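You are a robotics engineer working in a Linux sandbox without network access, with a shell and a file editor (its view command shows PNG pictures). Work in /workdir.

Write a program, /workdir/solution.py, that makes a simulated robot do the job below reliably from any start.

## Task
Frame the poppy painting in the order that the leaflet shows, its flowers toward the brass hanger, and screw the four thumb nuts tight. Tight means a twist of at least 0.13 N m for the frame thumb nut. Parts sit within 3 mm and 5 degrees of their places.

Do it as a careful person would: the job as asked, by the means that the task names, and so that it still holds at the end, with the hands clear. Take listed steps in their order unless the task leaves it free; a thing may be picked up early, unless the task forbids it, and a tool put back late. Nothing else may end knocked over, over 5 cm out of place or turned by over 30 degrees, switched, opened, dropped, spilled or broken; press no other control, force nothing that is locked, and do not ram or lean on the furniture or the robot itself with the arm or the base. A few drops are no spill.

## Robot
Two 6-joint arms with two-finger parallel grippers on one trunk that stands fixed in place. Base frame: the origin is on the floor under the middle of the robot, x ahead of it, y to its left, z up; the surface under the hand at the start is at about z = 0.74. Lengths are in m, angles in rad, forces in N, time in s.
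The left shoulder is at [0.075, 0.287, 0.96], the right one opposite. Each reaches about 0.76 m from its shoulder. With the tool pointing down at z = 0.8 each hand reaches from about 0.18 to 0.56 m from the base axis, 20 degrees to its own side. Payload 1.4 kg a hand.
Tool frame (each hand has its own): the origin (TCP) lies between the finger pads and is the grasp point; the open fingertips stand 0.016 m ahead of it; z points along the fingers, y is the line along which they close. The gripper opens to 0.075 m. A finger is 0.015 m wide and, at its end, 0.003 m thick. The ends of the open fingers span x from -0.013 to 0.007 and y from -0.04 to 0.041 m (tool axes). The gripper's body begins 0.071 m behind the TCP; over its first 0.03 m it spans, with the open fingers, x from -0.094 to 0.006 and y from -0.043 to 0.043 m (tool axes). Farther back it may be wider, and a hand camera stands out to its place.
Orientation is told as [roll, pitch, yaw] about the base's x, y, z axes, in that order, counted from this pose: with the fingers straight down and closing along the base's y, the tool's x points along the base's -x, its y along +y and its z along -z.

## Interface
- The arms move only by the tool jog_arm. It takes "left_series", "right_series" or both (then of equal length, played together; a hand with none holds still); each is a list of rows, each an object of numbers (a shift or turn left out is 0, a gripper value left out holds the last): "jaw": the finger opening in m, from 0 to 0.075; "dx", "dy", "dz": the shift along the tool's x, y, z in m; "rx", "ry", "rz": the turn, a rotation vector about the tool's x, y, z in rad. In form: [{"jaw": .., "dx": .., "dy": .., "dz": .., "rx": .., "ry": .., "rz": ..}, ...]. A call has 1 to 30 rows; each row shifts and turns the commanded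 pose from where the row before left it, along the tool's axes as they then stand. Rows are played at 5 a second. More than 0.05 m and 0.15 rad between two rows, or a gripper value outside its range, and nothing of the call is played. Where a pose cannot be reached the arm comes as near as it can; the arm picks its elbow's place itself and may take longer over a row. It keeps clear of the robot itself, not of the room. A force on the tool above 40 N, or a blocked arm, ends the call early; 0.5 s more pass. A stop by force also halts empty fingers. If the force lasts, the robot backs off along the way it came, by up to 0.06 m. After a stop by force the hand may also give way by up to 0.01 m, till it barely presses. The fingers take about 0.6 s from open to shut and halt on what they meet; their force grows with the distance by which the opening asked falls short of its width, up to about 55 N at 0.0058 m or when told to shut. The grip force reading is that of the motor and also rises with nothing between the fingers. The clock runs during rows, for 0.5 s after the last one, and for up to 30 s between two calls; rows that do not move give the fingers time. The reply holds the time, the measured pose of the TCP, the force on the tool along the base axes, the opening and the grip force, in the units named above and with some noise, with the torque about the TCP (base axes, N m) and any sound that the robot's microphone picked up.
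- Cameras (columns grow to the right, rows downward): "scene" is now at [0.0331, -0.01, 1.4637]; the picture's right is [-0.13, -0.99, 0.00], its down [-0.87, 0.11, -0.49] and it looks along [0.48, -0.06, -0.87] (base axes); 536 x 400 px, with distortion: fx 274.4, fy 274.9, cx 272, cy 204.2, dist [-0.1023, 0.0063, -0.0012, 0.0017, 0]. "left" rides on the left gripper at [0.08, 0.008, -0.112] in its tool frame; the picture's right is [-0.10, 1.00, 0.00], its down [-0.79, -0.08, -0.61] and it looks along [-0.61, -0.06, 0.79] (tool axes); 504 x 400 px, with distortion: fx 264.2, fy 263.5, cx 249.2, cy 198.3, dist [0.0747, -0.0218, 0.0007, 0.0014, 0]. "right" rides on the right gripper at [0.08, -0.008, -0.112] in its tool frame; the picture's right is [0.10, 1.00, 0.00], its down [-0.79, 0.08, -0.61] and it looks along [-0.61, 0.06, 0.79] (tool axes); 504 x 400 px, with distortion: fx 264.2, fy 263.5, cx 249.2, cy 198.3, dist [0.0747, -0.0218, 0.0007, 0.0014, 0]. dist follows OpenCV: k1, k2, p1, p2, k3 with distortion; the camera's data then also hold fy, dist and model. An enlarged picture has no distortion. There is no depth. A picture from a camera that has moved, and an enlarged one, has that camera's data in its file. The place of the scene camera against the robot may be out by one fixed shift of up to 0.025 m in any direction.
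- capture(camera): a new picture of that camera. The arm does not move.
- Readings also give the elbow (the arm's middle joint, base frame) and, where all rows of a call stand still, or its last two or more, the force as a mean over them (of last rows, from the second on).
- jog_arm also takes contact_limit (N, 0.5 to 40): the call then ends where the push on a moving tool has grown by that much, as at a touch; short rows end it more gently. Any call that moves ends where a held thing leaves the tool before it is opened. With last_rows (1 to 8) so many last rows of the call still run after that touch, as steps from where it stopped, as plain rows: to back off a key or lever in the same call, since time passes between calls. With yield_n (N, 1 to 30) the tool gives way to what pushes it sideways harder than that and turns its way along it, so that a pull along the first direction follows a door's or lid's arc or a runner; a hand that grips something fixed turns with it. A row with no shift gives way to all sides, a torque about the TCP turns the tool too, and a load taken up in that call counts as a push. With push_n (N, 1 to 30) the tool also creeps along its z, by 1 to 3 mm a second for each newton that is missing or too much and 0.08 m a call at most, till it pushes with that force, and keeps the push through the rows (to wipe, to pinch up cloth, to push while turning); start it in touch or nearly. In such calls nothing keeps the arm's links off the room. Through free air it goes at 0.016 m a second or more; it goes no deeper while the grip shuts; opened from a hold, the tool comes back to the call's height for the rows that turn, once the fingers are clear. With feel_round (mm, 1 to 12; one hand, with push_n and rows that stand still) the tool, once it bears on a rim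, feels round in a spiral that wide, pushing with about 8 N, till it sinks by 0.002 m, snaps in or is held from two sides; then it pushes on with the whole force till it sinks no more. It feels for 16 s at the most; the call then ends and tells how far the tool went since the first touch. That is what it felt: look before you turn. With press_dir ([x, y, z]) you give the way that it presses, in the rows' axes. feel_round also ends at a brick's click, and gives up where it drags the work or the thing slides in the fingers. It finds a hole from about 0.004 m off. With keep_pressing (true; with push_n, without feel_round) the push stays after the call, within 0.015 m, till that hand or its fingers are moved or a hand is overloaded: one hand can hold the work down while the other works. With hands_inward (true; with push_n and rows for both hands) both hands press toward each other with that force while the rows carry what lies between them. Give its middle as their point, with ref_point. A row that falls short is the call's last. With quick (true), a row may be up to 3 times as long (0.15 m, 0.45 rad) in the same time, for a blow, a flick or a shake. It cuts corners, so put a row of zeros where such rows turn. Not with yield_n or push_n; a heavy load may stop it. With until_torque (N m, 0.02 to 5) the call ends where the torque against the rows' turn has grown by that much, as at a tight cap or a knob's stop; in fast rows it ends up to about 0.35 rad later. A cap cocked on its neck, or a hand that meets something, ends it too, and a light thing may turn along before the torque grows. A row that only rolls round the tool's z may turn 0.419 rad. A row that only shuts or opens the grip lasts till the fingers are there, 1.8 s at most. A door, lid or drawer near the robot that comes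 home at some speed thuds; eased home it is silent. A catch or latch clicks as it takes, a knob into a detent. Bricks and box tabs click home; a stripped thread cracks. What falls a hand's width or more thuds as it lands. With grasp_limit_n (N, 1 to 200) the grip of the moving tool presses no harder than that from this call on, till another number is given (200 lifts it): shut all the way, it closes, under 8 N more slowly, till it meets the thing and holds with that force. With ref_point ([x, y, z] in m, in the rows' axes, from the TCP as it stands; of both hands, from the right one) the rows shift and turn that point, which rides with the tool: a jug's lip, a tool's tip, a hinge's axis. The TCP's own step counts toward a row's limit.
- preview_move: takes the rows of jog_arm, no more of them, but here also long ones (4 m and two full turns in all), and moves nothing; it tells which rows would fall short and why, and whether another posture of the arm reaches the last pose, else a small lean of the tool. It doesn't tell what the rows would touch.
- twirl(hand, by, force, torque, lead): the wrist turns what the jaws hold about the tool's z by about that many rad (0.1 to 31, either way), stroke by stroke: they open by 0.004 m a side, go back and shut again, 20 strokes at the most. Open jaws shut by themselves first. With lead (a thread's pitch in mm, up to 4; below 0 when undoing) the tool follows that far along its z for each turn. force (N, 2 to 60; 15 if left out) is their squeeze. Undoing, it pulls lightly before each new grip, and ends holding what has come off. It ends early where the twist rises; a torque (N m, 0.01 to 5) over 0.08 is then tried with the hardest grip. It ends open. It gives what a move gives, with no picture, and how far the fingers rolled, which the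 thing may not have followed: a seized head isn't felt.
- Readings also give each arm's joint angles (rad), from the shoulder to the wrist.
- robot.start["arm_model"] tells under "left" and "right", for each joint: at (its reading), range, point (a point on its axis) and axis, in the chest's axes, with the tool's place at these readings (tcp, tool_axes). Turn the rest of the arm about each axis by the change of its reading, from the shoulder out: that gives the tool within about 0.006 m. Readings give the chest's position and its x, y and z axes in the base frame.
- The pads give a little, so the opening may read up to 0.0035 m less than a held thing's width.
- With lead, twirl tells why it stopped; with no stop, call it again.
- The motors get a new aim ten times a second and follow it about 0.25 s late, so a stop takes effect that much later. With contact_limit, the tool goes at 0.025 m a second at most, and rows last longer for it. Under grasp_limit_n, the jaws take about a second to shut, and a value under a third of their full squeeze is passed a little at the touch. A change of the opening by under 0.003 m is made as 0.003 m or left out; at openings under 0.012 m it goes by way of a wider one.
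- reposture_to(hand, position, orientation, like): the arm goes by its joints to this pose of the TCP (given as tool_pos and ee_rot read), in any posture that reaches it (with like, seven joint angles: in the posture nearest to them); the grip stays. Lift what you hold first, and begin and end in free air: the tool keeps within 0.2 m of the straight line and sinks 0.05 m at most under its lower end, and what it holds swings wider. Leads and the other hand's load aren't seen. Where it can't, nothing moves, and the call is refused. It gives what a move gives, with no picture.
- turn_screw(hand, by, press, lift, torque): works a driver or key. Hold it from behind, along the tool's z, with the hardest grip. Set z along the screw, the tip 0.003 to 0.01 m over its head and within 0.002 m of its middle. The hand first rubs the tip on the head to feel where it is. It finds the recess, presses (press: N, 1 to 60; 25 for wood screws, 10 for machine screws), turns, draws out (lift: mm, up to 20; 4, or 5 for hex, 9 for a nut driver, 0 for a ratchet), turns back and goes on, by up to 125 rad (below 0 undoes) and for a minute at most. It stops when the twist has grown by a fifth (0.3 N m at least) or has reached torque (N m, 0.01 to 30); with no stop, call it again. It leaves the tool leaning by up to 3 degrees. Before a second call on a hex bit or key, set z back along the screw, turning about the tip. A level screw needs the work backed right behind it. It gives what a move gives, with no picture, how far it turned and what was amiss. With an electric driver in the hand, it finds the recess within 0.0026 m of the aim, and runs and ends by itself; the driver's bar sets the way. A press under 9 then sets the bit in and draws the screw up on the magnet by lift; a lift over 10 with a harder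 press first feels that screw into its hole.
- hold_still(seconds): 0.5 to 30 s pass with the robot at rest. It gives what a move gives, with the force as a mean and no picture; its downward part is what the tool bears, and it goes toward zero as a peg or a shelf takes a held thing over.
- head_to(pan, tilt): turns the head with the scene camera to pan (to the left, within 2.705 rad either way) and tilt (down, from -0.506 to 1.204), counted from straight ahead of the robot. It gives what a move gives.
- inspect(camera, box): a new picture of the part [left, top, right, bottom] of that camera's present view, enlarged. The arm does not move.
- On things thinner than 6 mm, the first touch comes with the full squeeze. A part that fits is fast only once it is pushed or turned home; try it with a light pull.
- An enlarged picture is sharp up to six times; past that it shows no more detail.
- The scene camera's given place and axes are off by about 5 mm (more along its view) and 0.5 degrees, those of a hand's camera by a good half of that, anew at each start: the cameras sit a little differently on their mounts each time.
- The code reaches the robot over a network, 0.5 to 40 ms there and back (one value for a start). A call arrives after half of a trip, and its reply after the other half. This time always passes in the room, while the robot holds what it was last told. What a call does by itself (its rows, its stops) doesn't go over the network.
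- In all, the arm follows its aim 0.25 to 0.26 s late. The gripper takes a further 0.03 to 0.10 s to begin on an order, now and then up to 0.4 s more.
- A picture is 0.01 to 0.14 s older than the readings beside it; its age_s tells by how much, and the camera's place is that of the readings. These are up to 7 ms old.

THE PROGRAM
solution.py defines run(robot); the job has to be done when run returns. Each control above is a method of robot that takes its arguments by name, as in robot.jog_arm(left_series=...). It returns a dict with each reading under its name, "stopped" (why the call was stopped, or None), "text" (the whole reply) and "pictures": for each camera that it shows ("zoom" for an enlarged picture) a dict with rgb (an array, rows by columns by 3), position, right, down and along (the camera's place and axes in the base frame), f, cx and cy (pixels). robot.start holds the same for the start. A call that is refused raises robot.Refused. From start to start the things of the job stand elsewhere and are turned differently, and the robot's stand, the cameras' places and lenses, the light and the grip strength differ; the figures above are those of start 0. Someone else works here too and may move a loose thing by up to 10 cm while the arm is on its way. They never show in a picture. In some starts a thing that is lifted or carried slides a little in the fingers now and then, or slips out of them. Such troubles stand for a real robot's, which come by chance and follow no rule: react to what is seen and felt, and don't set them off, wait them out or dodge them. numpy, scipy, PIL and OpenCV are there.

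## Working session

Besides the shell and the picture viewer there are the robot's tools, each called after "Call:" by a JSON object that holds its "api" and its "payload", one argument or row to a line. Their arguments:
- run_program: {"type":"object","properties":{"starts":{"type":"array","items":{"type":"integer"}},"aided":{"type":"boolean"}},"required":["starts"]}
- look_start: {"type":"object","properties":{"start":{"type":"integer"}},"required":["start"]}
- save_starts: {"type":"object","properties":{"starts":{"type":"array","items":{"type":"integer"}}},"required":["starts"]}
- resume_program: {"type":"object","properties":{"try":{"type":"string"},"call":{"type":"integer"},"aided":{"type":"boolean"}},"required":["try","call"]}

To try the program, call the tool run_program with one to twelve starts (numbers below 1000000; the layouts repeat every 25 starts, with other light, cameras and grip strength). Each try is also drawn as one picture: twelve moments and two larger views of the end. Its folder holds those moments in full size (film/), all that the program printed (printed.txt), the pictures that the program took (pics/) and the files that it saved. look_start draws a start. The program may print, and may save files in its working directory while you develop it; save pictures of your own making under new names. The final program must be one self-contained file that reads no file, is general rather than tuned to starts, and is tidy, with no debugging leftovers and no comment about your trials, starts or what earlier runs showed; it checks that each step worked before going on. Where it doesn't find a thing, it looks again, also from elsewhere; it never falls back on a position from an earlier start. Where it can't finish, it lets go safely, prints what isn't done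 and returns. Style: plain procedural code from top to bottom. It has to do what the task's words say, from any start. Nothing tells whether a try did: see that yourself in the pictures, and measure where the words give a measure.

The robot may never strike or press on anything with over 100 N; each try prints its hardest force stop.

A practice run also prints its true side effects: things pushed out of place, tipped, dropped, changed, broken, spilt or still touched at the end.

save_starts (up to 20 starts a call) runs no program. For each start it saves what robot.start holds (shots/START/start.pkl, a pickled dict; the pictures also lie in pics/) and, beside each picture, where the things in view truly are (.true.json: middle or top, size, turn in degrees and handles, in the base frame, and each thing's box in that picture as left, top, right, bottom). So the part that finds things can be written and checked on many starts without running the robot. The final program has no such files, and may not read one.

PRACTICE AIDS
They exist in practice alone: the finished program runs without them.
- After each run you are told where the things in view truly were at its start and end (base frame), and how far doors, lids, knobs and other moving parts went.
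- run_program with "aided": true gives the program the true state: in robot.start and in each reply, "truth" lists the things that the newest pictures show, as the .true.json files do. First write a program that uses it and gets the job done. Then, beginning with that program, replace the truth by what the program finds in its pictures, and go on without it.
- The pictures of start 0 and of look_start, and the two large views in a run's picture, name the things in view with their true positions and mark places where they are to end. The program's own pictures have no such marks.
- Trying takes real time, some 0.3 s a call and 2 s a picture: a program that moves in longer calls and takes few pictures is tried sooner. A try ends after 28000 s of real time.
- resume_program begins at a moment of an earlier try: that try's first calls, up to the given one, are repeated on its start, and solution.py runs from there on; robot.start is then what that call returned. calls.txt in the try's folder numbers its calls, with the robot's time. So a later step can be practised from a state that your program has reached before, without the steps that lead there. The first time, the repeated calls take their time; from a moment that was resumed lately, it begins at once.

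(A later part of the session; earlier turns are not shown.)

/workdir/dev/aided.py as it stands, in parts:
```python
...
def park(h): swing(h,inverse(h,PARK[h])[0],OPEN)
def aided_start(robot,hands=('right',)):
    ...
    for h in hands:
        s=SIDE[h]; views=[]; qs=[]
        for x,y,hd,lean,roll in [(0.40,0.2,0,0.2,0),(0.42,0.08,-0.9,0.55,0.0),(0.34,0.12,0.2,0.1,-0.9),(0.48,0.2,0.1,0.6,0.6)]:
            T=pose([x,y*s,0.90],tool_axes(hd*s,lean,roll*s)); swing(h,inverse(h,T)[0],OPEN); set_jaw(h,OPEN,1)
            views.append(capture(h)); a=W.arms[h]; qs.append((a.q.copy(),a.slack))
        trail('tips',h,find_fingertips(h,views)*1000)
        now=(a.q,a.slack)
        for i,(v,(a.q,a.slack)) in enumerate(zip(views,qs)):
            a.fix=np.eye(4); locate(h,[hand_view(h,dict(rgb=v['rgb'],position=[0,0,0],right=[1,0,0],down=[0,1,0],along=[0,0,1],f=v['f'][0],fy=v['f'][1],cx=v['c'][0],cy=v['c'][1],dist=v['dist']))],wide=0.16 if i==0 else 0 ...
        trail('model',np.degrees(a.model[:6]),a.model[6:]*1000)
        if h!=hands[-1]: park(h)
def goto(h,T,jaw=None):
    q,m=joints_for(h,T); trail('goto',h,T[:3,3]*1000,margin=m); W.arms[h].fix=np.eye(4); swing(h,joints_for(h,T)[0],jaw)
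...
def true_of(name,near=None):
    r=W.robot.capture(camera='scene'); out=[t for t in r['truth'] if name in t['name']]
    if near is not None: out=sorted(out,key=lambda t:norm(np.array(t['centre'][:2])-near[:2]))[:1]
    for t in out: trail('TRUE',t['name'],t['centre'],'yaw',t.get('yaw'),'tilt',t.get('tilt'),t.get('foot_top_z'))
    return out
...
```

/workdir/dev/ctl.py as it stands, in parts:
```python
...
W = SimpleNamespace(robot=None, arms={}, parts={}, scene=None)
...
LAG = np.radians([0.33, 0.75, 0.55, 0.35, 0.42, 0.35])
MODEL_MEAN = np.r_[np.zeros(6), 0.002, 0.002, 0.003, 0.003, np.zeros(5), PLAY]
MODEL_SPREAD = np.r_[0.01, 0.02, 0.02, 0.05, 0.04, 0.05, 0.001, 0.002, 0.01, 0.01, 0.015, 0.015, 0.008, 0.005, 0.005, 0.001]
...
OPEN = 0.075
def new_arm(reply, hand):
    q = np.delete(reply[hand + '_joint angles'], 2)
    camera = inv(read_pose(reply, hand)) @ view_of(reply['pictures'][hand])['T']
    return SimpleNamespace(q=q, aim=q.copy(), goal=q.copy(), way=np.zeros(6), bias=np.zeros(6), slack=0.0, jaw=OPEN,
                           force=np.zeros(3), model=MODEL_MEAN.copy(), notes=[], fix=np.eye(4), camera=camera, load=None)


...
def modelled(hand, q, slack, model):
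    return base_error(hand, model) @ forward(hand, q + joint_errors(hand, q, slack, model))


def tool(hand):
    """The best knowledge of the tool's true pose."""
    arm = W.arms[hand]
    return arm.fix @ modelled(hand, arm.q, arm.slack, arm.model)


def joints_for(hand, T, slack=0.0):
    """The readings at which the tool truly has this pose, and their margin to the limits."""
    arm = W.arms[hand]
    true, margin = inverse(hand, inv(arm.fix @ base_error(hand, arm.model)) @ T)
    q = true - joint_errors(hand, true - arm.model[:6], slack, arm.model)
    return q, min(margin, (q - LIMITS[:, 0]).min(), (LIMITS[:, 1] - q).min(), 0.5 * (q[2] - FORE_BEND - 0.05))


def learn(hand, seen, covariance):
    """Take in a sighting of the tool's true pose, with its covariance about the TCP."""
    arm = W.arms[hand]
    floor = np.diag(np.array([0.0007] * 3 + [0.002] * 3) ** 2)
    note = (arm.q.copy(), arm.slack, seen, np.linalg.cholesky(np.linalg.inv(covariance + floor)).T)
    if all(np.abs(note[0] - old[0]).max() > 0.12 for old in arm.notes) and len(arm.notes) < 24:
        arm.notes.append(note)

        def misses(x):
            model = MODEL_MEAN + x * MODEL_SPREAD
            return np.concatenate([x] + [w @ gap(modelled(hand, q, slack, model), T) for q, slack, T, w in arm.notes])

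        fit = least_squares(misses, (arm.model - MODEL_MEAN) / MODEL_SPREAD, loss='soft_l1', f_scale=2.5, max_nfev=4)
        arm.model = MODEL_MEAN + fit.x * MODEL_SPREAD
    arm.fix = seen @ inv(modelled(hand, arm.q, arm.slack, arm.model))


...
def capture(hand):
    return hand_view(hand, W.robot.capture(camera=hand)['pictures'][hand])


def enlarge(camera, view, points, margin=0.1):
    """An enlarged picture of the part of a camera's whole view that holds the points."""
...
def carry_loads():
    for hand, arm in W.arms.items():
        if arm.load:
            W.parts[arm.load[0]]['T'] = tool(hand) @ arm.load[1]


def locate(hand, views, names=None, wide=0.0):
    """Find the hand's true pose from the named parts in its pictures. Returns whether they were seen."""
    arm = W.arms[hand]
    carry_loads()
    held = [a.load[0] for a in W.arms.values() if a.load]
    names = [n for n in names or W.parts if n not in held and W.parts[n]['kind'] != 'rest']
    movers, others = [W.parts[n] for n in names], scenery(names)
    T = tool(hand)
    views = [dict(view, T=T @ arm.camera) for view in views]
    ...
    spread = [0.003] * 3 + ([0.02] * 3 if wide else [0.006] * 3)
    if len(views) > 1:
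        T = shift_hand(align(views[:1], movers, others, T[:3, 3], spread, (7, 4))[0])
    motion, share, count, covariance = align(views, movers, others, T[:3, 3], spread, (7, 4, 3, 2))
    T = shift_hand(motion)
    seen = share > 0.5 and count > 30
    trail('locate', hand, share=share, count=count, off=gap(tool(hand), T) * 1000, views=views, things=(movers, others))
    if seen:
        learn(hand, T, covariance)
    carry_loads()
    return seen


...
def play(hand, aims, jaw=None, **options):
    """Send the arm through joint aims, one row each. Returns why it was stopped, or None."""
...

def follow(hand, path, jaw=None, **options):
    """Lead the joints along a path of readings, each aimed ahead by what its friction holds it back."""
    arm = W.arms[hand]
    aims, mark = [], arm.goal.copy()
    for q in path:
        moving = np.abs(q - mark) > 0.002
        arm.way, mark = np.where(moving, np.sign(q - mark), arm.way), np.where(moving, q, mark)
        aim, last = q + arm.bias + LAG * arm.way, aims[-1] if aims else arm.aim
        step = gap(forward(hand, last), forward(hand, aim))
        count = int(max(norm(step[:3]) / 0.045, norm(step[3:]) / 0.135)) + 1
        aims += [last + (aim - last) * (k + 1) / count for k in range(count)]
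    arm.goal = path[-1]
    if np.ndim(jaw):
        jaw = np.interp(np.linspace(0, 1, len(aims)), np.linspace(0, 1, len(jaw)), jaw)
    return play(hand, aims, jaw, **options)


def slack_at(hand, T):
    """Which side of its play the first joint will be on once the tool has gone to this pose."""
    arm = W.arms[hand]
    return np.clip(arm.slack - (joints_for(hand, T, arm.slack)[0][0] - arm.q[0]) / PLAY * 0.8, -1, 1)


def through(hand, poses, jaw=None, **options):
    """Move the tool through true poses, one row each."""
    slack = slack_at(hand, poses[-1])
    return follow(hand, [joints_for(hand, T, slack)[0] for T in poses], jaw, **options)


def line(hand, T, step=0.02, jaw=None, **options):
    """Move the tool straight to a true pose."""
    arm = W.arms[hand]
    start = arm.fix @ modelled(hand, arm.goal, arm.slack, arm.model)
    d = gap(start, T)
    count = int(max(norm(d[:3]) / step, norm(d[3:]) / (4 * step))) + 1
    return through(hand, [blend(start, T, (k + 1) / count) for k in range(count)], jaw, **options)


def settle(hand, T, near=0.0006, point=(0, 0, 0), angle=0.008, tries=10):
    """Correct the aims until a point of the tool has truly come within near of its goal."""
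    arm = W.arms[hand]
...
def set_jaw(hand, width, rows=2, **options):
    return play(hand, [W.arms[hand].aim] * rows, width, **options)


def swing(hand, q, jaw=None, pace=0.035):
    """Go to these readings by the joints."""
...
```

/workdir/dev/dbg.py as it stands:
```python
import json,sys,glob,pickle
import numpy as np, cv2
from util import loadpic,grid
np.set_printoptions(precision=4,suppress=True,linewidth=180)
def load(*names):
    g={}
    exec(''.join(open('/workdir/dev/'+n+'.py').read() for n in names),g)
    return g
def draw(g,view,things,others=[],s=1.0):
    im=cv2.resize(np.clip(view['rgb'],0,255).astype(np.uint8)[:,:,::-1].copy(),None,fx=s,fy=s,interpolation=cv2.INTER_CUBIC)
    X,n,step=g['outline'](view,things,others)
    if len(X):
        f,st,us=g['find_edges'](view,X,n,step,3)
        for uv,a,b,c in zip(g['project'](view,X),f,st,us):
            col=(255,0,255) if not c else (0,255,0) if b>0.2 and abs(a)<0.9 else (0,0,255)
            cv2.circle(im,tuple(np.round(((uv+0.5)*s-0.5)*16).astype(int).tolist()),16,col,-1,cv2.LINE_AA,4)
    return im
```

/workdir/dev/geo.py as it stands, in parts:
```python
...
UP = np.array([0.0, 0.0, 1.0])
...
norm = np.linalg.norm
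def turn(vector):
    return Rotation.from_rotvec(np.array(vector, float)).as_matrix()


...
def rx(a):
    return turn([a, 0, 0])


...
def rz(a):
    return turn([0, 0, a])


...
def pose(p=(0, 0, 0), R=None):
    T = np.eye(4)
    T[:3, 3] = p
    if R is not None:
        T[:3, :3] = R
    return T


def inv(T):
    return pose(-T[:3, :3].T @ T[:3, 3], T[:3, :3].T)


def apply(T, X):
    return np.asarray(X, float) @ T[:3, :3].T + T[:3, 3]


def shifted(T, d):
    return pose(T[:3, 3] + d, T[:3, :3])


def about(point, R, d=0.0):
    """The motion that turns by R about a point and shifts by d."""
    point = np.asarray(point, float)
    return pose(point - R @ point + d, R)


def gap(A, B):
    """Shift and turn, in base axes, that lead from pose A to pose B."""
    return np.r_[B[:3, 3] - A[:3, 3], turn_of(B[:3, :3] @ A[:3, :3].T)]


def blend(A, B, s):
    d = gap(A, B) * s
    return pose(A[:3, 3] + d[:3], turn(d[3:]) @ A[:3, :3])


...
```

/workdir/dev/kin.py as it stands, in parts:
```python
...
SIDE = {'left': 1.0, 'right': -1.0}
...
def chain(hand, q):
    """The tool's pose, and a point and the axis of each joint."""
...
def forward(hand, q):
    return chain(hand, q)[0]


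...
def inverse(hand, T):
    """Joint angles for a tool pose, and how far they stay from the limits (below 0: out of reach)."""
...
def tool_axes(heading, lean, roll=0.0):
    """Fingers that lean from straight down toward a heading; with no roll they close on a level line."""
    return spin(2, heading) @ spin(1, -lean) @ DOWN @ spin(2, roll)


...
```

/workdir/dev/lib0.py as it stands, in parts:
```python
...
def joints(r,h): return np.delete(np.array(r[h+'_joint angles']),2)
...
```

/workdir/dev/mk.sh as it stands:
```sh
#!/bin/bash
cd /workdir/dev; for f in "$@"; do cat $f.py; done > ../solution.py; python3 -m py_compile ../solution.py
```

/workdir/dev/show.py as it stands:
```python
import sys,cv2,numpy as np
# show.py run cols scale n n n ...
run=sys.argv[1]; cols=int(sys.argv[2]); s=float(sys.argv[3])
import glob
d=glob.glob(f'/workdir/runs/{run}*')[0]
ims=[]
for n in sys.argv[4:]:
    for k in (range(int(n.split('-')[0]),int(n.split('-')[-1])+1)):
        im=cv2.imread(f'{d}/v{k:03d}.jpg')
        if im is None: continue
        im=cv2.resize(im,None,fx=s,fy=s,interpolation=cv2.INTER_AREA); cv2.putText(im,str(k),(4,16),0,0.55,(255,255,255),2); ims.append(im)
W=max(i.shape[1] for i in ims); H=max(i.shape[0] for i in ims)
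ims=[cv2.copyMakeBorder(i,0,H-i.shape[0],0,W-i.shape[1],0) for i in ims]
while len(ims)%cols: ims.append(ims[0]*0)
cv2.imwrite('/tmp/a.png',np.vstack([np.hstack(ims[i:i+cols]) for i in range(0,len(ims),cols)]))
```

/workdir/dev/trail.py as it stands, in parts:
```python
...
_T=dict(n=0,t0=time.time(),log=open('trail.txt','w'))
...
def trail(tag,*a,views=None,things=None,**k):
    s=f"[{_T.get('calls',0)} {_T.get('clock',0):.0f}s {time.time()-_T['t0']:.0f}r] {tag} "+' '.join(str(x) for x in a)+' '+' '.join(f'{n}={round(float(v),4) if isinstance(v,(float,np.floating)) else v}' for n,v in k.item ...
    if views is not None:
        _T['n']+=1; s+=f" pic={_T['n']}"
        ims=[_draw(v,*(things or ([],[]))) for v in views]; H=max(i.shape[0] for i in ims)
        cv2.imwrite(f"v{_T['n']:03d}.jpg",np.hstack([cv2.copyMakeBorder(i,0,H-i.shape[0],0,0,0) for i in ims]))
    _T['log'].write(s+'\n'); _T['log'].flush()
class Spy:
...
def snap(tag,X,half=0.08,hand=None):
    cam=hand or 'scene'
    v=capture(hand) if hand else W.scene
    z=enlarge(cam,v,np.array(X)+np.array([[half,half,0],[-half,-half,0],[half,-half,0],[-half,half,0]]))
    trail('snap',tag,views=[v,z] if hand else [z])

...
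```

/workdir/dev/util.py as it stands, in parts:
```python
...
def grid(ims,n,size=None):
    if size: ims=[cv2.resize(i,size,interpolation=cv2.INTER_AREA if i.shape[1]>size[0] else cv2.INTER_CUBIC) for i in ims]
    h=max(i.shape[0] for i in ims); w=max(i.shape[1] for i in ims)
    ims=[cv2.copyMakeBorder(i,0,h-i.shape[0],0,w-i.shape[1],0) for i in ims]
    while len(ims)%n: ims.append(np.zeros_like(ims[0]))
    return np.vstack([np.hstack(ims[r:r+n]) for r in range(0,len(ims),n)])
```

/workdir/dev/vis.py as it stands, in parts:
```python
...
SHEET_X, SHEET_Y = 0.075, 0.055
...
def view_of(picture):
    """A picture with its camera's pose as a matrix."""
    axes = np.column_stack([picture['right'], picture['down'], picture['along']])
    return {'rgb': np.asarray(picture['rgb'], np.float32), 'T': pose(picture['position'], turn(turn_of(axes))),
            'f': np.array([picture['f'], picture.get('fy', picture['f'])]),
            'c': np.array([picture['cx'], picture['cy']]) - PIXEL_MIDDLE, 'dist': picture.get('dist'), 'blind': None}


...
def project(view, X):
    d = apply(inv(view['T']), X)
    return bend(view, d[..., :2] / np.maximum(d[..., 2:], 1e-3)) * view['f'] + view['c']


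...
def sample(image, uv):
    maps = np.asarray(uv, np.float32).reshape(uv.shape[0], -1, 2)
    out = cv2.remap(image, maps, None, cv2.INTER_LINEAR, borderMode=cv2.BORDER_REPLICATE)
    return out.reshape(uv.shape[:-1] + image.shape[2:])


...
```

```bash
cd /workdir; cat runs/016_start*/trail.txt; ls -la --time-style=full-iso runs/016*/trail.txt runs/016*/solution.py
```

```text
[9 23s 9r] mode 0 dq [ 0.    1.03  2.   -3.03  0.    0.  ] 
  mean [-2.05  0.14 -0.69 -1.29  4.36  2.81] std [0.36 0.46 0.62 2.28 2.31 1.  ] 
  qmean [ 0.13 -0.09  0.29  0.05 -0.06 -0.02] qstd [0.08 0.16 0.17 0.14 0.15 0.07] 
 [[-2.75 -2.08 -1.71 -2.31 -1.63 -1.89 -2.  ]
 [ 0.29  0.75  0.76 -0.21 -0.15  0.07 -0.54]
 [-1.67 -0.99 -0.61  0.25 -1.32 -0.2  -0.31]] 
[16 53s 21r] mode 1 dq [ 0.    1.02  2.01 -3.03  0.    0.  ] 
  mean [-1.83  0.06  0.38  1.17  2.45  2.71] std [0.48 0.51 0.46 2.52 1.62 0.98] 
  qmean [ 0.08 -0.28  0.33  0.04 -0.14 -0.05] qstd [0.08 0.17 0.28 0.25 0.13 0.07] 
 [[-1.63 -1.54 -1.4  -2.84 -1.39 -1.99 -2.03]
 [ 0.84 -0.39 -0.24  0.35  0.47  0.16 -0.75]
 [ 0.57  0.73 -0.08  0.22  0.44 -0.35  1.11]] 
[23 69s 27r] mode 2 dq [ 0.    1.03  2.   -3.03  0.    0.  ] 
  mean [-1.9  -0.38  0.4  -0.7   3.84  4.88] std [0.28 0.36 0.51 2.02 2.33 1.98] 
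  qmean [ 0.05 -0.23  0.25  0.2  -0.12 -0.21] qstd [0.05 0.1  0.16 0.2  0.13 0.08] 
 [[-1.73 -2.24 -1.71 -1.77 -2.38 -1.88 -1.58]
 [-0.1  -0.36 -0.88 -0.28  0.26 -0.6  -0.73]
 [ 1.16 -0.23  0.17  0.68  0.67  0.69 -0.37]] 
[31 90s 36r] mode 0 dq [ 0.    0.66  2.25 -2.91  0.    0.  ] 
  mean [-1.46 -0.61  1.12 -0.46 -0.87  3.59] std [0.33 0.38 0.73 2.51 4.07 1.46] 
  qmean [ 0.01 -0.53  0.72 -0.22 -0.07 -0.19] qstd [0.03 0.35 0.58 0.47 0.11 0.09] 
 [[-1.79 -1.89 -0.95 -1.52 -1.24 -1.65 -1.15]
 [-0.2  -1.28 -0.31 -0.24 -0.92 -0.49 -0.86]
 [ 1.29  1.68  0.28  0.12  1.11  2.39  0.96]] 
[38 120s 47r] mode 1 dq [ 0.    0.6   2.34 -2.94  0.    0.  ] 
  mean [-2.05 -0.58  1.    1.62 -0.02  3.4 ] std [0.81 0.58 0.53 2.54 2.3  2.09] 
  qmean [ 0.01 -0.68  1.02 -0.39 -0.17 -0.11] qstd [0.07 0.22 0.47 0.36 0.1  0.09] 
 [[-1.46 -0.87 -2.15 -1.71 -1.74 -3.22 -3.2 ]
 [-1.63 -0.31 -1.31 -0.15 -0.35 -0.31  0.01]
 [ 0.93  1.63  0.42  1.02  1.86  0.87  0.29]] 
[45 136s 54r] mode 2 dq [ 0.    0.65  2.26 -2.91  0.    0.  ] 
  mean [-2.28 -0.95  0.33 -1.69  0.62  2.76] std [0.69 0.68 0.48 0.99 2.29 1.26] 
  qmean [ 0.04 -0.63  1.04 -0.33 -0.01 -0.14] qstd [0.07 0.16 0.32 0.17 0.12 0.04] 
 [[-1.76 -1.24 -2.03 -3.13 -3.33 -2.39 -2.05]
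 [-0.07 -0.33 -0.35 -1.25 -0.92 -1.91 -1.79]
 [ 1.02  0.4   0.43  0.59 -0.7   0.32  0.23]] 
[9 25s 10r] mode 0 dq [ 0.    1.03  2.   -3.03  0.    0.  ] 
  mean [-0.85  0.17 -0.55  0.8   2.23  1.73] std [0.32 0.32 0.25 2.5  2.55 1.83] 
  qmean [ 0.03 -0.02  0.16 -0.04 -0.11 -0.04] qstd [0.09 0.11 0.19 0.18 0.19 0.11] 
 [[-0.65 -0.9  -0.23 -0.72 -1.04 -1.19 -1.2 ]
 [ 0.41  0.63  0.36 -0.21  0.23  0.07 -0.32]
 [-0.48 -0.98 -0.3  -0.75 -0.62 -0.2  -0.49]] 
[16 55s 21r] mode 1 dq [ 0.    1.02  2.01 -3.03  0.    0.  ] 
  mean [-1.2  -0.52  0.01 -1.34  3.61  1.71] std [0.36 0.24 0.42 1.26 1.86 1.37] 
  qmean [ 0.   -0.08  0.11  0.19 -0.05 -0.09] qstd [0.05 0.06 0.09 0.12 0.09 0.09] 
 [[-0.92 -1.77 -1.02 -0.63 -1.43 -1.18 -1.47]
 [-0.05 -0.73 -0.35 -0.85 -0.57 -0.52 -0.57]
 [-0.42 -0.68  0.71  0.12  0.02  0.26  0.08]] 
[23 71s 28r] mode 2 dq [ 0.    1.03  2.   -3.03  0.    0.  ] 
  mean [-1.43 -1.32 -0.11 -1.63  4.16  0.72] std [0.33 0.48 0.24 1.64 1.55 1.79] 
  qmean [-0.08 -0.16  0.26  0.15 -0.06 -0.11] qstd [0.08 0.12 0.19 0.18 0.07 0.08] 
 [[-2.06 -1.71 -1.5  -1.05 -1.34 -1.23 -1.15]
 [-0.45 -1.24 -1.18 -1.56 -1.81 -1.01 -1.97]
 [-0.15  0.11 -0.24 -0.22 -0.51 -0.09  0.29]] 
[31 92s 36r] mode 0 dq [ 0.    0.66  2.25 -2.91  0.    0.  ] 
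  mean [-0.63 -1.65  0.76 -2.27 -0.04  0.92] std [0.59 0.27 0.67 1.47 1.72 1.14] 
  qmean [-0.1  -0.36  0.46 -0.04  0.01 -0.19] qstd [0.06 0.12 0.26 0.22 0.1  0.08] 
 [[-0.66 -1.36 -1.26 -0.64 -0.95  0.18  0.25]
 [-1.23 -1.36 -1.51 -2.02 -1.68 -1.89 -1.85]
 [ 1.59 -0.42  1.16  1.01 -0.05  0.89  1.16]] 
[38 122s 47r] mode 1 dq [ 0.    0.6   2.34 -2.94  0.    0.  ] 
  mean [-1.45 -1.61  0.62  0.28 -0.51  2.56] std [0.59 0.54 0.59 2.46 2.14 2.24] 
  qmean [-0.09 -0.64  1.04 -0.43 -0.14 -0.2 ] qstd [0.09 0.16 0.22 0.21 0.16 0.12] 
 [[-0.55 -1.1  -1.21 -1.22 -1.59 -2.37 -2.15]
 [-2.16 -2.23 -1.93 -1.94 -0.81 -1.11 -1.12]
 [ 0.99 -0.47  0.69  0.41  1.59  0.78  0.38]] 
[45 138s 54r] mode 2 dq [ 0.    0.65  2.26 -2.91  0.    0.  ] 
  mean [-1.65 -1.53  0.27 -0.68  0.24  1.53] std [0.29 0.64 0.7  2.17 1.88 1.56] 
  qmean [-0.06 -0.6   1.02 -0.39 -0.06 -0.14] qstd [0.09 0.17 0.41 0.36 0.15 0.09] 
 [[-2.18 -1.67 -1.19 -1.62 -1.56 -1.5  -1.87]
 [-1.59 -0.42 -1.93 -1.92 -2.33 -0.75 -1.8 ]
 [-0.99  1.34  0.65  0.39  0.28  0.61 -0.37]] 
-rw-r--r-- 1 agent agent 42533 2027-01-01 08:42:23.849789785 +0000 runs/016_start24/solution.py
-rw-r--r-- 1 agent agent  2196 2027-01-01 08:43:18.882732555 +0000 runs/016_start24/trail.txt
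-rw-r--r-- 1 agent agent 42533 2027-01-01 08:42:23.970277478 +0000 runs/016_start7/solution.py
-rw-r--r-- 1 agent agent  2197 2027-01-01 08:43:18.454003511 +0000 runs/016_start7/trail.txt
```

```bash
cd /workdir/dev; cat > exp12.py <<'E'
def look_pose(h,eye,target):
    a=W.arms[h]; z=(np.array(target)-eye); z/=norm(z); best=None
    for spin_ in np.arange(0,6.28,0.1):
        x=np.cross(z,UP); x/=norm(x); R=np.column_stack([x,np.cross(z,x),z])@rz(spin_)@rx(-0.3)
        T=pose(eye,R)@inv(a.camera); q,m=inverse(h,T)
        if T[2,3]>0.8 and (best is None or m>best[0]): best=(m,q)
    trail('look',best[0]); return best[1]
def run(robot):
    W.robot=robot=Spy(robot); W.arms={h:new_arm(robot.start,h) for h in SIDE}; log=[]
    park('left')
    for k,(hd,jaw) in enumerate([(0,0.0),(np.pi/2,0.075),(np.pi/2,0.01),(-np.pi/2,0.01)]):
        swing('right',inverse('right',pose([0.36,-0.2,0.86],tool_axes(hd,0)))[0],jaw); set_jaw('right',jaw)
        if k==0: swing('left',look_pose('left',np.array([0.36,0.17,0.97]),[0.36,-0.2,0.97]),OPEN)
        p=robot.capture(camera='left')['pictures']['left']; log.append((view_of(p),forward('right',W.arms['right'].q),chain('right',W.arms['right'].q)))
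    park('right'); park('left')
    swing('left',look_pose('left',np.array([0.42,0.2,0.88]),[0.1,-0.05,0.82]),OPEN)
    p=robot.capture(camera='left')['pictures']['left']; log.append((view_of(p),None,None))
    pickle.dump(log,open('log.pkl','wb'))
E
./mk.sh geo kin vis ctl trail aided exp12
```

```text
(no output)
```

Call:
{"api": "run_program", "payload": {
  "starts": [21]
}}

```text
start 21: the program ran to its end; ended at 36 s after 19 calls; force stops 0; side effects: none; picture: runs/017_start21/film.png
truly, at the start (base frame, m): frame back middle [0.426, 0.019, 0.763], turned -89.0 degrees; poppy painting middle [0.405, -0.189, 0.755], turned -103.0 degrees; red window mount middle [0.249, 0.116, 0.755], turned -92.0 degrees; cream window mount middle [0.244, -0.275, 0.755], turned -85.0 degrees; gilt slip middle [0.241, -0.073, 0.755], turned -81.0 degrees; acrylic pane middle [0.271, 0.288, 0.755], turned -95.0 degrees; walnut frame middle [0.472, 0.314, 0.746], turned 21.0 degrees; frame thumb nut middle [0.438, -0.337, 0.746], turned -154.0 degrees; frame thumb nut middle [0.57, -0.051, 0.746], turned -82.0 degrees; frame thumb nut middle [0.653, -0.285, 0.746], turned -125.0 degrees; frame thumb nut middle [0.334, -0.422, 0.746], turned 151.0 degrees; sheet rest middle [0.249, 0.116, 0.747], turned -92.0 degrees; sheet rest middle [0.241, -0.073, 0.747], turned -81.0 degrees; sheet rest middle [0.271, 0.288, 0.747], turned -95.0 degrees; sheet rest middle [0.405, -0.189, 0.747], turned -103.0 degrees; sheet rest middle [0.244, -0.275, 0.747], turned -85.0 degrees
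truly, at the end (base frame, m): frame back middle [0.426, 0.019, 0.763], turned -89.0 degrees; poppy painting middle [0.405, -0.189, 0.755], turned -103.0 degrees; red window mount middle [0.249, 0.116, 0.755], turned -92.0 degrees; cream window mount middle [0.244, -0.275, 0.755], turned -85.0 degrees; gilt slip middle [0.241, -0.073, 0.755], turned -81.0 degrees; acrylic pane middle [0.271, 0.288, 0.755], turned -95.0 degrees; walnut frame middle [0.472, 0.314, 0.746], turned 21.0 degrees; frame thumb nut middle [0.438, -0.337, 0.746], turned -154.0 degrees; frame thumb nut middle [0.57, -0.051, 0.746], turned -82.0 degrees; frame thumb nut middle [0.653, -0.285, 0.746], turned -125.0 degrees; frame thumb nut middle [0.334, -0.422, 0.746], turned 151.0 degrees; sheet rest middle [0.271, 0.288, 0.747], turned -95.0 degrees; sheet rest middle [0.249, 0.116, 0.747], turned -92.0 degrees; red tube middle [0.263, -0.489, 0.748], turned -5.0 degrees; white box right front ear middle [0.228, -0.602, 0.741], turned to -0.0 degrees (shut 90.0, open 0.0); sheet rest middle [0.244, -0.275, 0.747], turned -85.0 degrees
truly, parts that move: white box right front ear turns from 90 (shut) to 0 (open) degrees: -0 at the start, -0 to -0 on the way, -0 at the end; white box inner wall turns from 90 (shut) to 0 (open) degrees: -0 at the start, -0 to -0 on the way, -0 at the end
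```

```bash
cd /workdir/dev; cat ../runs/017*/trail.txt; cat > /tmp/t.py <<'E'
import sys; sys.path.insert(0,'/workdir/dev')
from dbg import *
g=load('geo','kin','vis'); globals().update(g)
log=pickle.load(open(glob.glob('/workdir/runs/017*/log.pkl')[0],'rb'))
ims=[]
for k,(v,T,ch) in enumerate(log[:4]):
    A,Z=np.meshgrid(np.arange(-0.15,0.15,0.0008),np.arange(-0.33,0.03,0.0008))
    X=np.stack([A,0*A,Z],-1) if k==0 else np.stack([0*A+(-0.044 if k<3 else 0.06),A,Z],-1)
    im=sample(v['rgb'],project(v,apply(T,X))); im=np.clip(255*(im/255)**0.6,0,255).astype(np.uint8)[:,:,::-1].copy()
    for a in np.arange(-0.14,0.15,0.02):
        for z in np.arange(-0.32,0.03,0.02): cv2.circle(im,(int(round((a+.15)/.0008)),int(round((z+.33)/.0008))),2 if abs(a)<1e-6 or abs(z)<1e-6 else 1,(0,255,255),-1)
    ims.append(im)
v=log[4][0]; im=np.clip(255*(v['rgb']/255)**0.6,0,255).astype(np.uint8)[:,:,::-1].copy()
for z in (0.74,0.8,0.85,0.89):
    for y in np.arange(-0.4,0.41,0.05):
        uv=project(v,np.array([0.17,y,z])); cv2.circle(im,tuple(int(x) for x in uv),2,(0,255,255),-1)
ims.append(im)
cv2.imwrite('/tmp/a.png',grid(ims,3))
E
python3 /tmp/t.py
```

```text
[3 5s 2r] look 0.6590873553235616 
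[17 33s 15r] look -0.04279422391104837 
```

View /tmp/a.png

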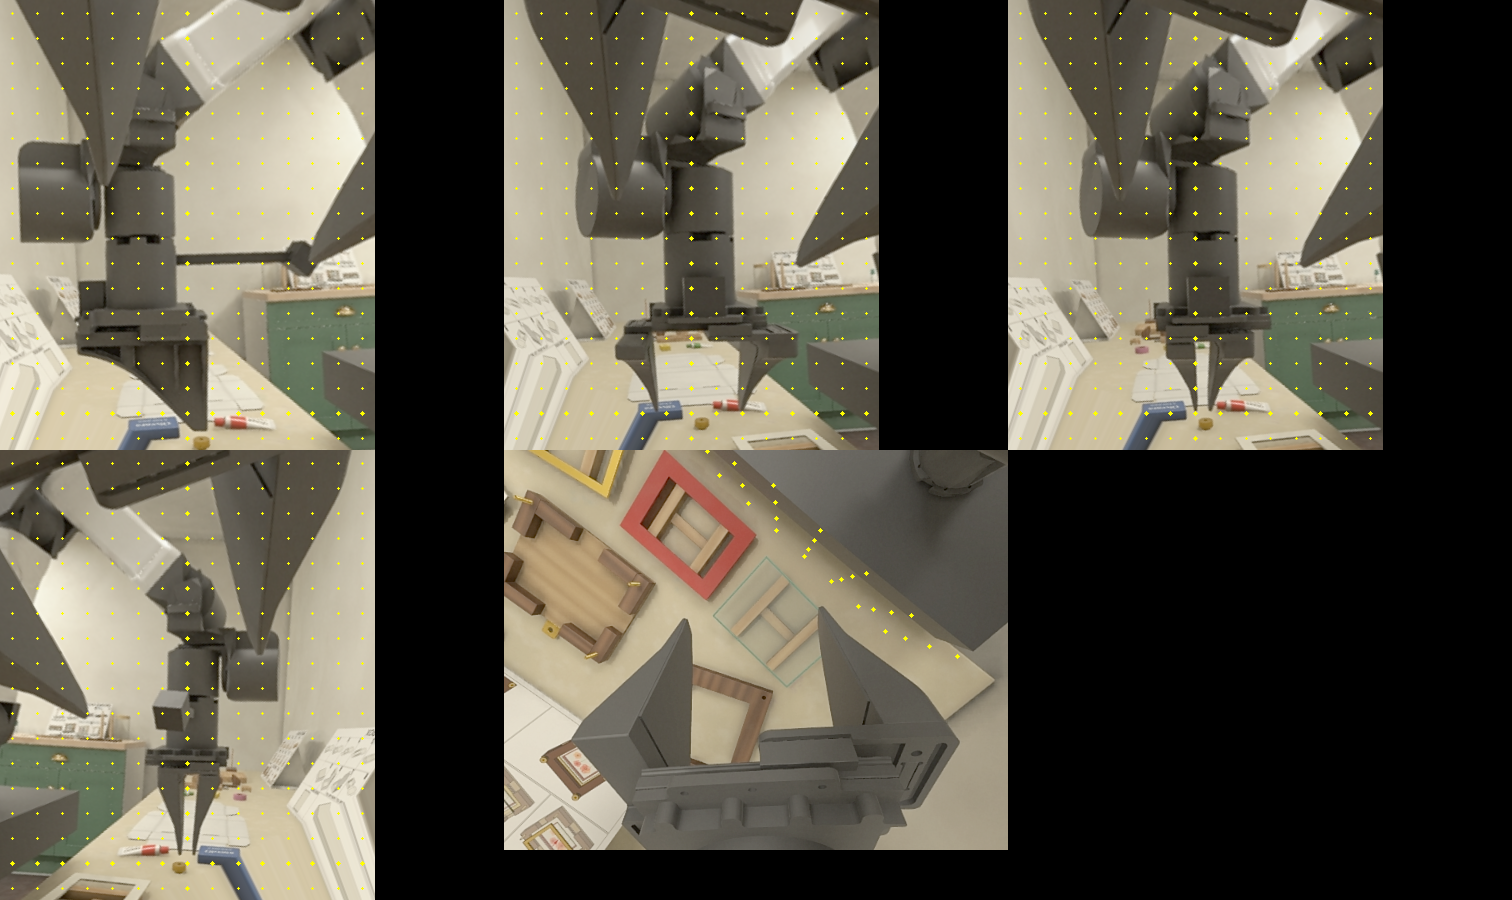

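```bash
cd /workdir/dev; python3 - <<'E'
s=open('ctl.py').read()
i=s.index('def follow(')
s=s[:i]+'''def follow(hand, path, jaw=None, **options):
    """Lead the joints along a path of readings, each aimed ahead by what its friction holds it back."""
    arm = W.arms[hand]
    aims, mark = [], arm.goal.copy()
    longest = np.array([0.045, 0.135]) * (2.9 if options.get('quick') else 1)
    for q in path:
        moving = (q - mark) * arm.way > 0
        moving |= np.abs(q - mark) > 0.003
        arm.way, mark = np.where(moving, np.sign(q - mark), arm.way), np.where(moving, q, mark)
        aim, last = mark + arm.bias + LAG * arm.way, aims[-1] if aims else arm.aim
        step = gap(forward(hand, last), forward(hand, aim))
        count = int((norm(step.reshape(2, 3), axis=1) / longest).max()) + 1
        aims += [last + (aim - last) * (k + 1) / count for k in range(count)]
    arm.goal = mark
    if np.ndim(jaw):
        jaw = np.interp(np.linspace(0, 1, len(aims)), np.linspace(0, 1, len(jaw)), jaw)
    return play(hand, aims, jaw, **options)


def take_up_miss(hand, share=1.0):
    """In free air, what the joints fell short by is added to their later aims."""
    arm = W.arms[hand]
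    arm.bias = np.clip(arm.bias + share * (arm.goal - arm.q), -0.04, 0.04)
    arm.goal = arm.aim - arm.bias - LAG * arm.way


def intended(hand):
    arm = W.arms[hand]
    return arm.fix @ modelled(hand, arm.goal, arm.slack, arm.model)


def through(hand, poses, jaw=None, **options):
    """Move the tool through true poses, one row each."""
    arm = W.arms[hand]
    path, slack, last = [], arm.slack, arm.goal
    for T in poses:
        q = joints_for(hand, T, slack)[0]
        if abs(q[0] - last[0]) > 0.003:
            slack, last = -np.sign(q[0] - last[0]), q
            q = joints_for(hand, T, slack)[0]
        path.append(q)
    return follow(hand, path, jaw, **options)


def steps(A, B, step):
    d = gap(A, B)
    count = int(max(norm(d[:3]) / step, norm(d[3:]) / (4 * step))) + 1
    return [blend(A, B, (k + 1) / count) for k in range(count)]


def line(hand, T, step=0.02, jaw=None, **options):
    """Move the tool straight to a true pose."""
    return through(hand, steps(intended(hand), T, step), jaw, **options)


def run_in(hand, T, back, jaw=None):
    """Draw back and come to a pose so that every joint arrives sliding, which makes the arrival repeatable."""
    arm = W.arms[hand]
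    stroke = joints_for(hand, T)[0] - joints_for(hand, shifted(T, back))[0]
    way = np.where(np.abs(stroke) > 0.002, np.sign(stroke), 1.0)
    q = joints_for(hand, T, -way[0])[0]
    run_up = np.maximum(RUN_UP - np.abs(stroke), 0) * way
    start = q - 1.2 * stroke - run_up
    path = [start, start] + [q - stroke - s * run_up for s in (0.6, 0.3, 0.0)]
    return follow(hand, path + [q - s * stroke for s in (0.7, 0.4, 0.15, 0.0)], jaw)


def miss_of(hand, T, point):
    now = tool(hand)
    return np.r_[apply(T, point) - apply(now, point), gap(now, T)[3:]]


def settle(hand, T, back=0.012 * UP, near=0.0008, point=(0, 0, 0), angle=0.01, tries=4):
    """Run in to a pose again and again, until a point of the tool has truly come within near of its goal."""
    for attempt in range(tries):
        if run_in(hand, T, back):
            return False
        miss = miss_of(hand, T, point)
        take_up_miss(hand, 0.8)
        trail('settle', hand, attempt, miss * 1000)
        if norm(miss[:3] * [1, 1, 0.6]) < near and norm(miss[3:]) < angle:
            return True
    return False


def set_jaw(hand, width, rows=2, **options):
    return play(hand, [W.arms[hand].aim] * rows, width, **options)


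def swing(hand, q, jaw=None, pace=0.035):
    """Go to these readings by the joints."""
    arm = W.arms[hand]
    poses = [forward(hand, arm.goal + (q - arm.goal) * s) for s in np.linspace(0, 1, 9)]
    length = sum(max(norm(gap(a, b)[:3]), 0.33 * norm(gap(a, b)[3:])) for a, b in zip(poses, poses[1:]))
    count = int(length / pace) + 2
    ease = np.arange(1, count + 1) / count
    stop = follow(hand, [arm.goal + (q - arm.goal) * s for s in 0.6 * ease + 0.4 * ease ** 2 * (3 - 2 * ease)], jaw)
    take_up_miss(hand, 0.6)
    return stop
'''
s=s.replace("MODEL_MEAN =","RUN_UP = np.array([0.022, 0.014, 0.018, 0.018, 0.018, 0.018])\nMODEL_MEAN =",1)
s=s.replace("def locate(hand, views, names=None, wide=0.0):","def locate(hand, views, names=None, wide=0.0, study=False):")
s=s.replace("        learn(hand, T, covariance)\n","        if study:\n            learn(hand, T, covariance)\n        arm.fix = T @ inv(modelled(hand, arm.q, arm.slack, arm.model))\n")
s=s.replace("    arm.fix = seen @ inv(modelled(hand, arm.q, arm.slack, arm.model))\n","")
s=s.replace("if all(np.abs(note[0] - old[0]).max() > 0.12 for old in arm.notes) and len(arm.notes) < 24:","if len(arm.notes) < 24:")
open('ctl.py','w').write(s)
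s=open('aided.py').read()
s=s.replace("wide=0.16 if i==0 else 0.09)","wide=0.16 if i==0 else 0.09,study=True)")
open('aided.py','w').write(s)
E
cat > exp13.py <<'E'
def pinch_axes(theta,s,psi=0):
    # in the sheet's frame: approach along +x, fingers dip by theta; s picks which finger is on top
    z=np.array([np.cos(theta),0,-np.sin(theta)]); y=s*np.array([np.sin(theta),0,np.cos(theta)])
    return rz(psi)@np.column_stack([np.cross(y,z),y,z])
def scene_snap(tag,X,half=0.12,things=None):
    z=enlarge('scene',W.scene,np.array(X)+np.array([[half,half,0],[-half,-half,0],[half,-half,0],[-half,half,0]]),0)
    trail('snap',tag,views=[z],things=things); return z
def run(robot):
    aided_start(robot); h='right'; a=W.arms[h]; robot=W.robot; mark('cal')
    P=W.parts['painting']['T']
    # approach heading +y : from the sheet's +x end (yaw -90 => sheet x = -y base)
    S=P@pose([0,0,0],rz(np.pi)); L=SHEET_X; th=np.radians(30); jaw=0.022; over=0.013
    best=None
    for s in (1,-1):
        R=S[:3,:3]@pinch_axes(th,s); up=R[:,1]*s
        edge=apply(S,[-L,0,0]); G=pose(edge+up*(jaw/2-0.001)+R[:,2]*(over-0.0168),R); m=joints_for(h,G)[1]; trail('cand',s,m)
        if best is None or m>best[0]: best=(m,s,G,R,up)
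    m,s,G,R,up=best; fwd=S[:3,0]
    goto(h,shifted(G,-0.04*fwd+0.05*UP),jaw); v=capture(h); locate(h,[v]); 
    line(h,shifted(G,-0.022*fwd+0.004*UP),0.01); take_up_miss(h,0.7); v=capture(h); locate(h,[v],['painting'])
    line(h,shifted(G,-0.018*fwd),0.004); take_up_miss(h,0.7); line(h,G,0.005); trail('in',miss_of(h,G,(0,0,0))*1000,a.force); snap('in',edge,0.03,h); true_of('painting'); mark('in')
    piv=apply(S,[0.043,0,0]); side=S[:3,1]
    poses=[]; jaws=[]
    for f in np.linspace(0,1,13)[1:]:
        t=min(f*th,np.radians(24)); e=apply(about(piv,turn(-side*-t)),edge)+UP*max(0,f*th-np.radians(24))*0.15
        j=jaw+(0.003-jaw)*f; poses.append(pose(e+up*(j/2)+R[:,2]*(over-0.0168),R)); jaws.append(j)
    through(h,poses[:6],jaws[:6]); true_of('painting'); scene_snap('half',P[:3,3])
    through(h,poses[6:],jaws[6:]); true_of('painting'); set_jaw(h,0.0,3); true_of('painting'); true_of('rest',P[:3,3]); trail('jaw',a.jaw,_T['last']['right_grip_force'])
    line(h,shifted(poses[-1],0.03*UP),0.01)
    load=pose([0,0,0.0168-over],np.column_stack([[0,0,1],np.cross([0,s,0],[0,0,1]),[0,s,0]]))@pose([L,0,-0.0015])@pose(R=rz(np.pi))
    a.load=('painting',load); carry_loads(); true_of('painting'); trail('model',W.parts['painting']['T'][:3,3])
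    scene_snap('held',P[:3,3],things=([W.parts['painting']],[])); snap('held',apply(tool(h),[0,0,0.05]),0.06,h); mark('held')
E
./mk.sh geo kin vis ctl trail aided exp13
```

```text
(no output)
```

Call:
{"api": "run_program", "payload": {
  "starts": [24],
  "aided": true
}}

```text
start 24: the program crashed; ended at 41 s after 34 calls; force stops 0; side effects: none; picture: runs/018_start24/film.png
truly, at the start (base frame, m): frame back middle [0.494, -0.022, 0.763], turned -89.0 degrees; poppy painting middle [0.518, -0.281, 0.755], turned -91.0 degrees; red window mount middle [0.325, 0.062, 0.755], turned -88.0 degrees; cream window mount middle [0.33, -0.32, 0.755], turned -94.0 degrees; gilt slip middle [0.303, -0.121, 0.755], turned -76.0 degrees; acrylic pane middle [0.278, 0.232, 0.755], turned -88.0 degrees; walnut frame middle [0.537, 0.26, 0.746], turned -59.0 degrees; frame thumb nut middle [0.57, -0.169, 0.746], turned 73.0 degrees; frame thumb nut middle [0.525, -0.398, 0.746], turned 31.0 degrees; frame thumb nut middle [0.633, -0.003, 0.746], turned -169.0 degrees; frame thumb nut middle [0.441, -0.397, 0.746], turned -45.0 degrees; sheet rest middle [0.33, -0.32, 0.747], turned -94.0 degrees; sheet rest middle [0.278, 0.232, 0.747], turned -88.0 degrees; sheet rest middle [0.303, -0.121, 0.747], turned -76.0 degrees; sheet rest middle [0.518, -0.281, 0.747], turned -91.0 degrees; sheet rest middle [0.325, 0.062, 0.747], turned -88.0 degrees
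truly, at the end (base frame, m): frame back middle [0.494, -0.022, 0.763], turned -89.0 degrees; poppy painting middle [0.519, -0.258, 0.755], turned -95.0 degrees; red window mount middle [0.325, 0.062, 0.755], turned -88.0 degrees; cream window mount middle [0.33, -0.32, 0.755], turned -94.0 degrees; gilt slip middle [0.303, -0.121, 0.755], turned -76.0 degrees; acrylic pane middle [0.278, 0.232, 0.755], turned -88.0 degrees; walnut frame middle [0.537, 0.26, 0.746], turned -59.0 degrees; frame thumb nut middle [0.57, -0.169, 0.746], turned 73.0 degrees; frame thumb nut middle [0.525, -0.398, 0.746], turned 31.0 degrees; frame thumb nut middle [0.633, -0.003, 0.746], turned -169.0 degrees; frame thumb nut middle [0.441, -0.397, 0.746], turned -45.0 degrees; sheet rest middle [0.517, -0.259, 0.747], turned -94.0 degrees; sheet rest middle [0.33, -0.32, 0.747], turned -94.0 degrees; sheet rest middle [0.303, -0.121, 0.747], turned -76.0 degrees; sheet rest middle [0.278, 0.232, 0.747], turned -88.0 degrees; white box inner wall middle [0.383, -0.6, 0.741], turned to -0.0 degrees (shut 90.0, open 0.0)
truly, parts that move: white box inner wall turns from 90 (shut) to 0 (open) degrees: -0 at the start, -0 to -0 on the way, -0 at the end; white box wall top turns from 90 (shut) to 0 (open) degrees: -0 at the start, -0 to -0 on the way, -0 at the end; white box right front ear turns from 90 (shut) to 0 (open) degrees: -0 at the start, -0 to -0 on the way, -0 at the end
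Traceback (most recent call last):
  File "solution.py", line 940, in run
    through(h,poses[6:],jaws[6:]); true_of('painting'); set_jaw(h,0.0,3); true_of('painting'); true_of('rest',P[:3,3]); trail('jaw',a.jaw,_T['last']['right_grip_force'])
                                                                                                                                          ~~~~~~~~~~^^^^^^^^^^^^^^^^^^^^
KeyError: 'right_grip_force'
```

```bash
cd /workdir; tail -n +6 runs/018_start24/trail.txt | cut -c1-220 | sed 's/frame thumb //; s/right //' ; python3 dev/show.py 018 2 0.75 5-11
```

```text
[17 23s 16r] model [ 0.75 -0.64  0.27  1.18  0.52 -2.43] [ 2.05  3.12 -4.67  8.84 10.63 -2.39  2.09 -3.9  -2.09  4.18] 
[17 23s 16r] MARK cal call 17 
[17 23s 16r] cand 1 -0.3094913180700387 
[17 23s 16r] cand -1 -0.3787421844922929 
[17 23s 16r] goto [ 516.58 -394.24  814.56] margin=-0.4932
[19 28s 19r] locate share=0.6227 count=244 off=[ -1.77  -0.24   3.25   3.05 -12.5   -9.55] pic=5
[21 30s 20r] locate share=0.1013 count=9 off=[-2.81  0.68 -0.29  0.86  0.03  0.42] pic=6
[23 36s 24r] in [  15.29  -22.47   -2.68  296.1   117.79 -185.65] [-8.5  2.1  4.2] 
[25 36s 25r] snap in  pic=7
[26 36s 25r] TRUE poppy painting [0.521, -0.274, 0.773] yaw -93.0 tilt 25 [0.74, 0.805] 
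[26 36s 25r] MARK in call 26 
[28 38s 27r] TRUE poppy painting [0.519, -0.258, 0.755] yaw -95.0 tilt 0 [0.754, 0.757] 
[29 38s 27r] snap half  pic=8
[31 40s 28r] TRUE poppy painting [0.519, -0.258, 0.755] yaw -95.0 tilt 0 [0.754, 0.757] 
[33 41s 29r] TRUE poppy painting [0.519, -0.258, 0.755] yaw -95.0 tilt 0 [0.754, 0.757] 
[34 41s 30r] TRUE sheet rest [0.517, -0.259, 0.747] yaw -94.0 tilt 0 [0.74, 0.754] [ WARN:0@0.048] global loadsave.cpp:275 findDecoder imread_('/workdir/runs/018_start24/v009.jpg'): can't open/read file: check file path/integrity
[ WARN:0@0.048] global loadsave.cpp:275 findDecoder imread_('/workdir/runs/018_start24/v010.jpg'): can't open/read file: check file path/integrity
[ WARN:0@0.048] global loadsave.cpp:275 findDecoder imread_('/workdir/runs/018_start24/v011.jpg'): can't open/read file: check file path/integrity
```

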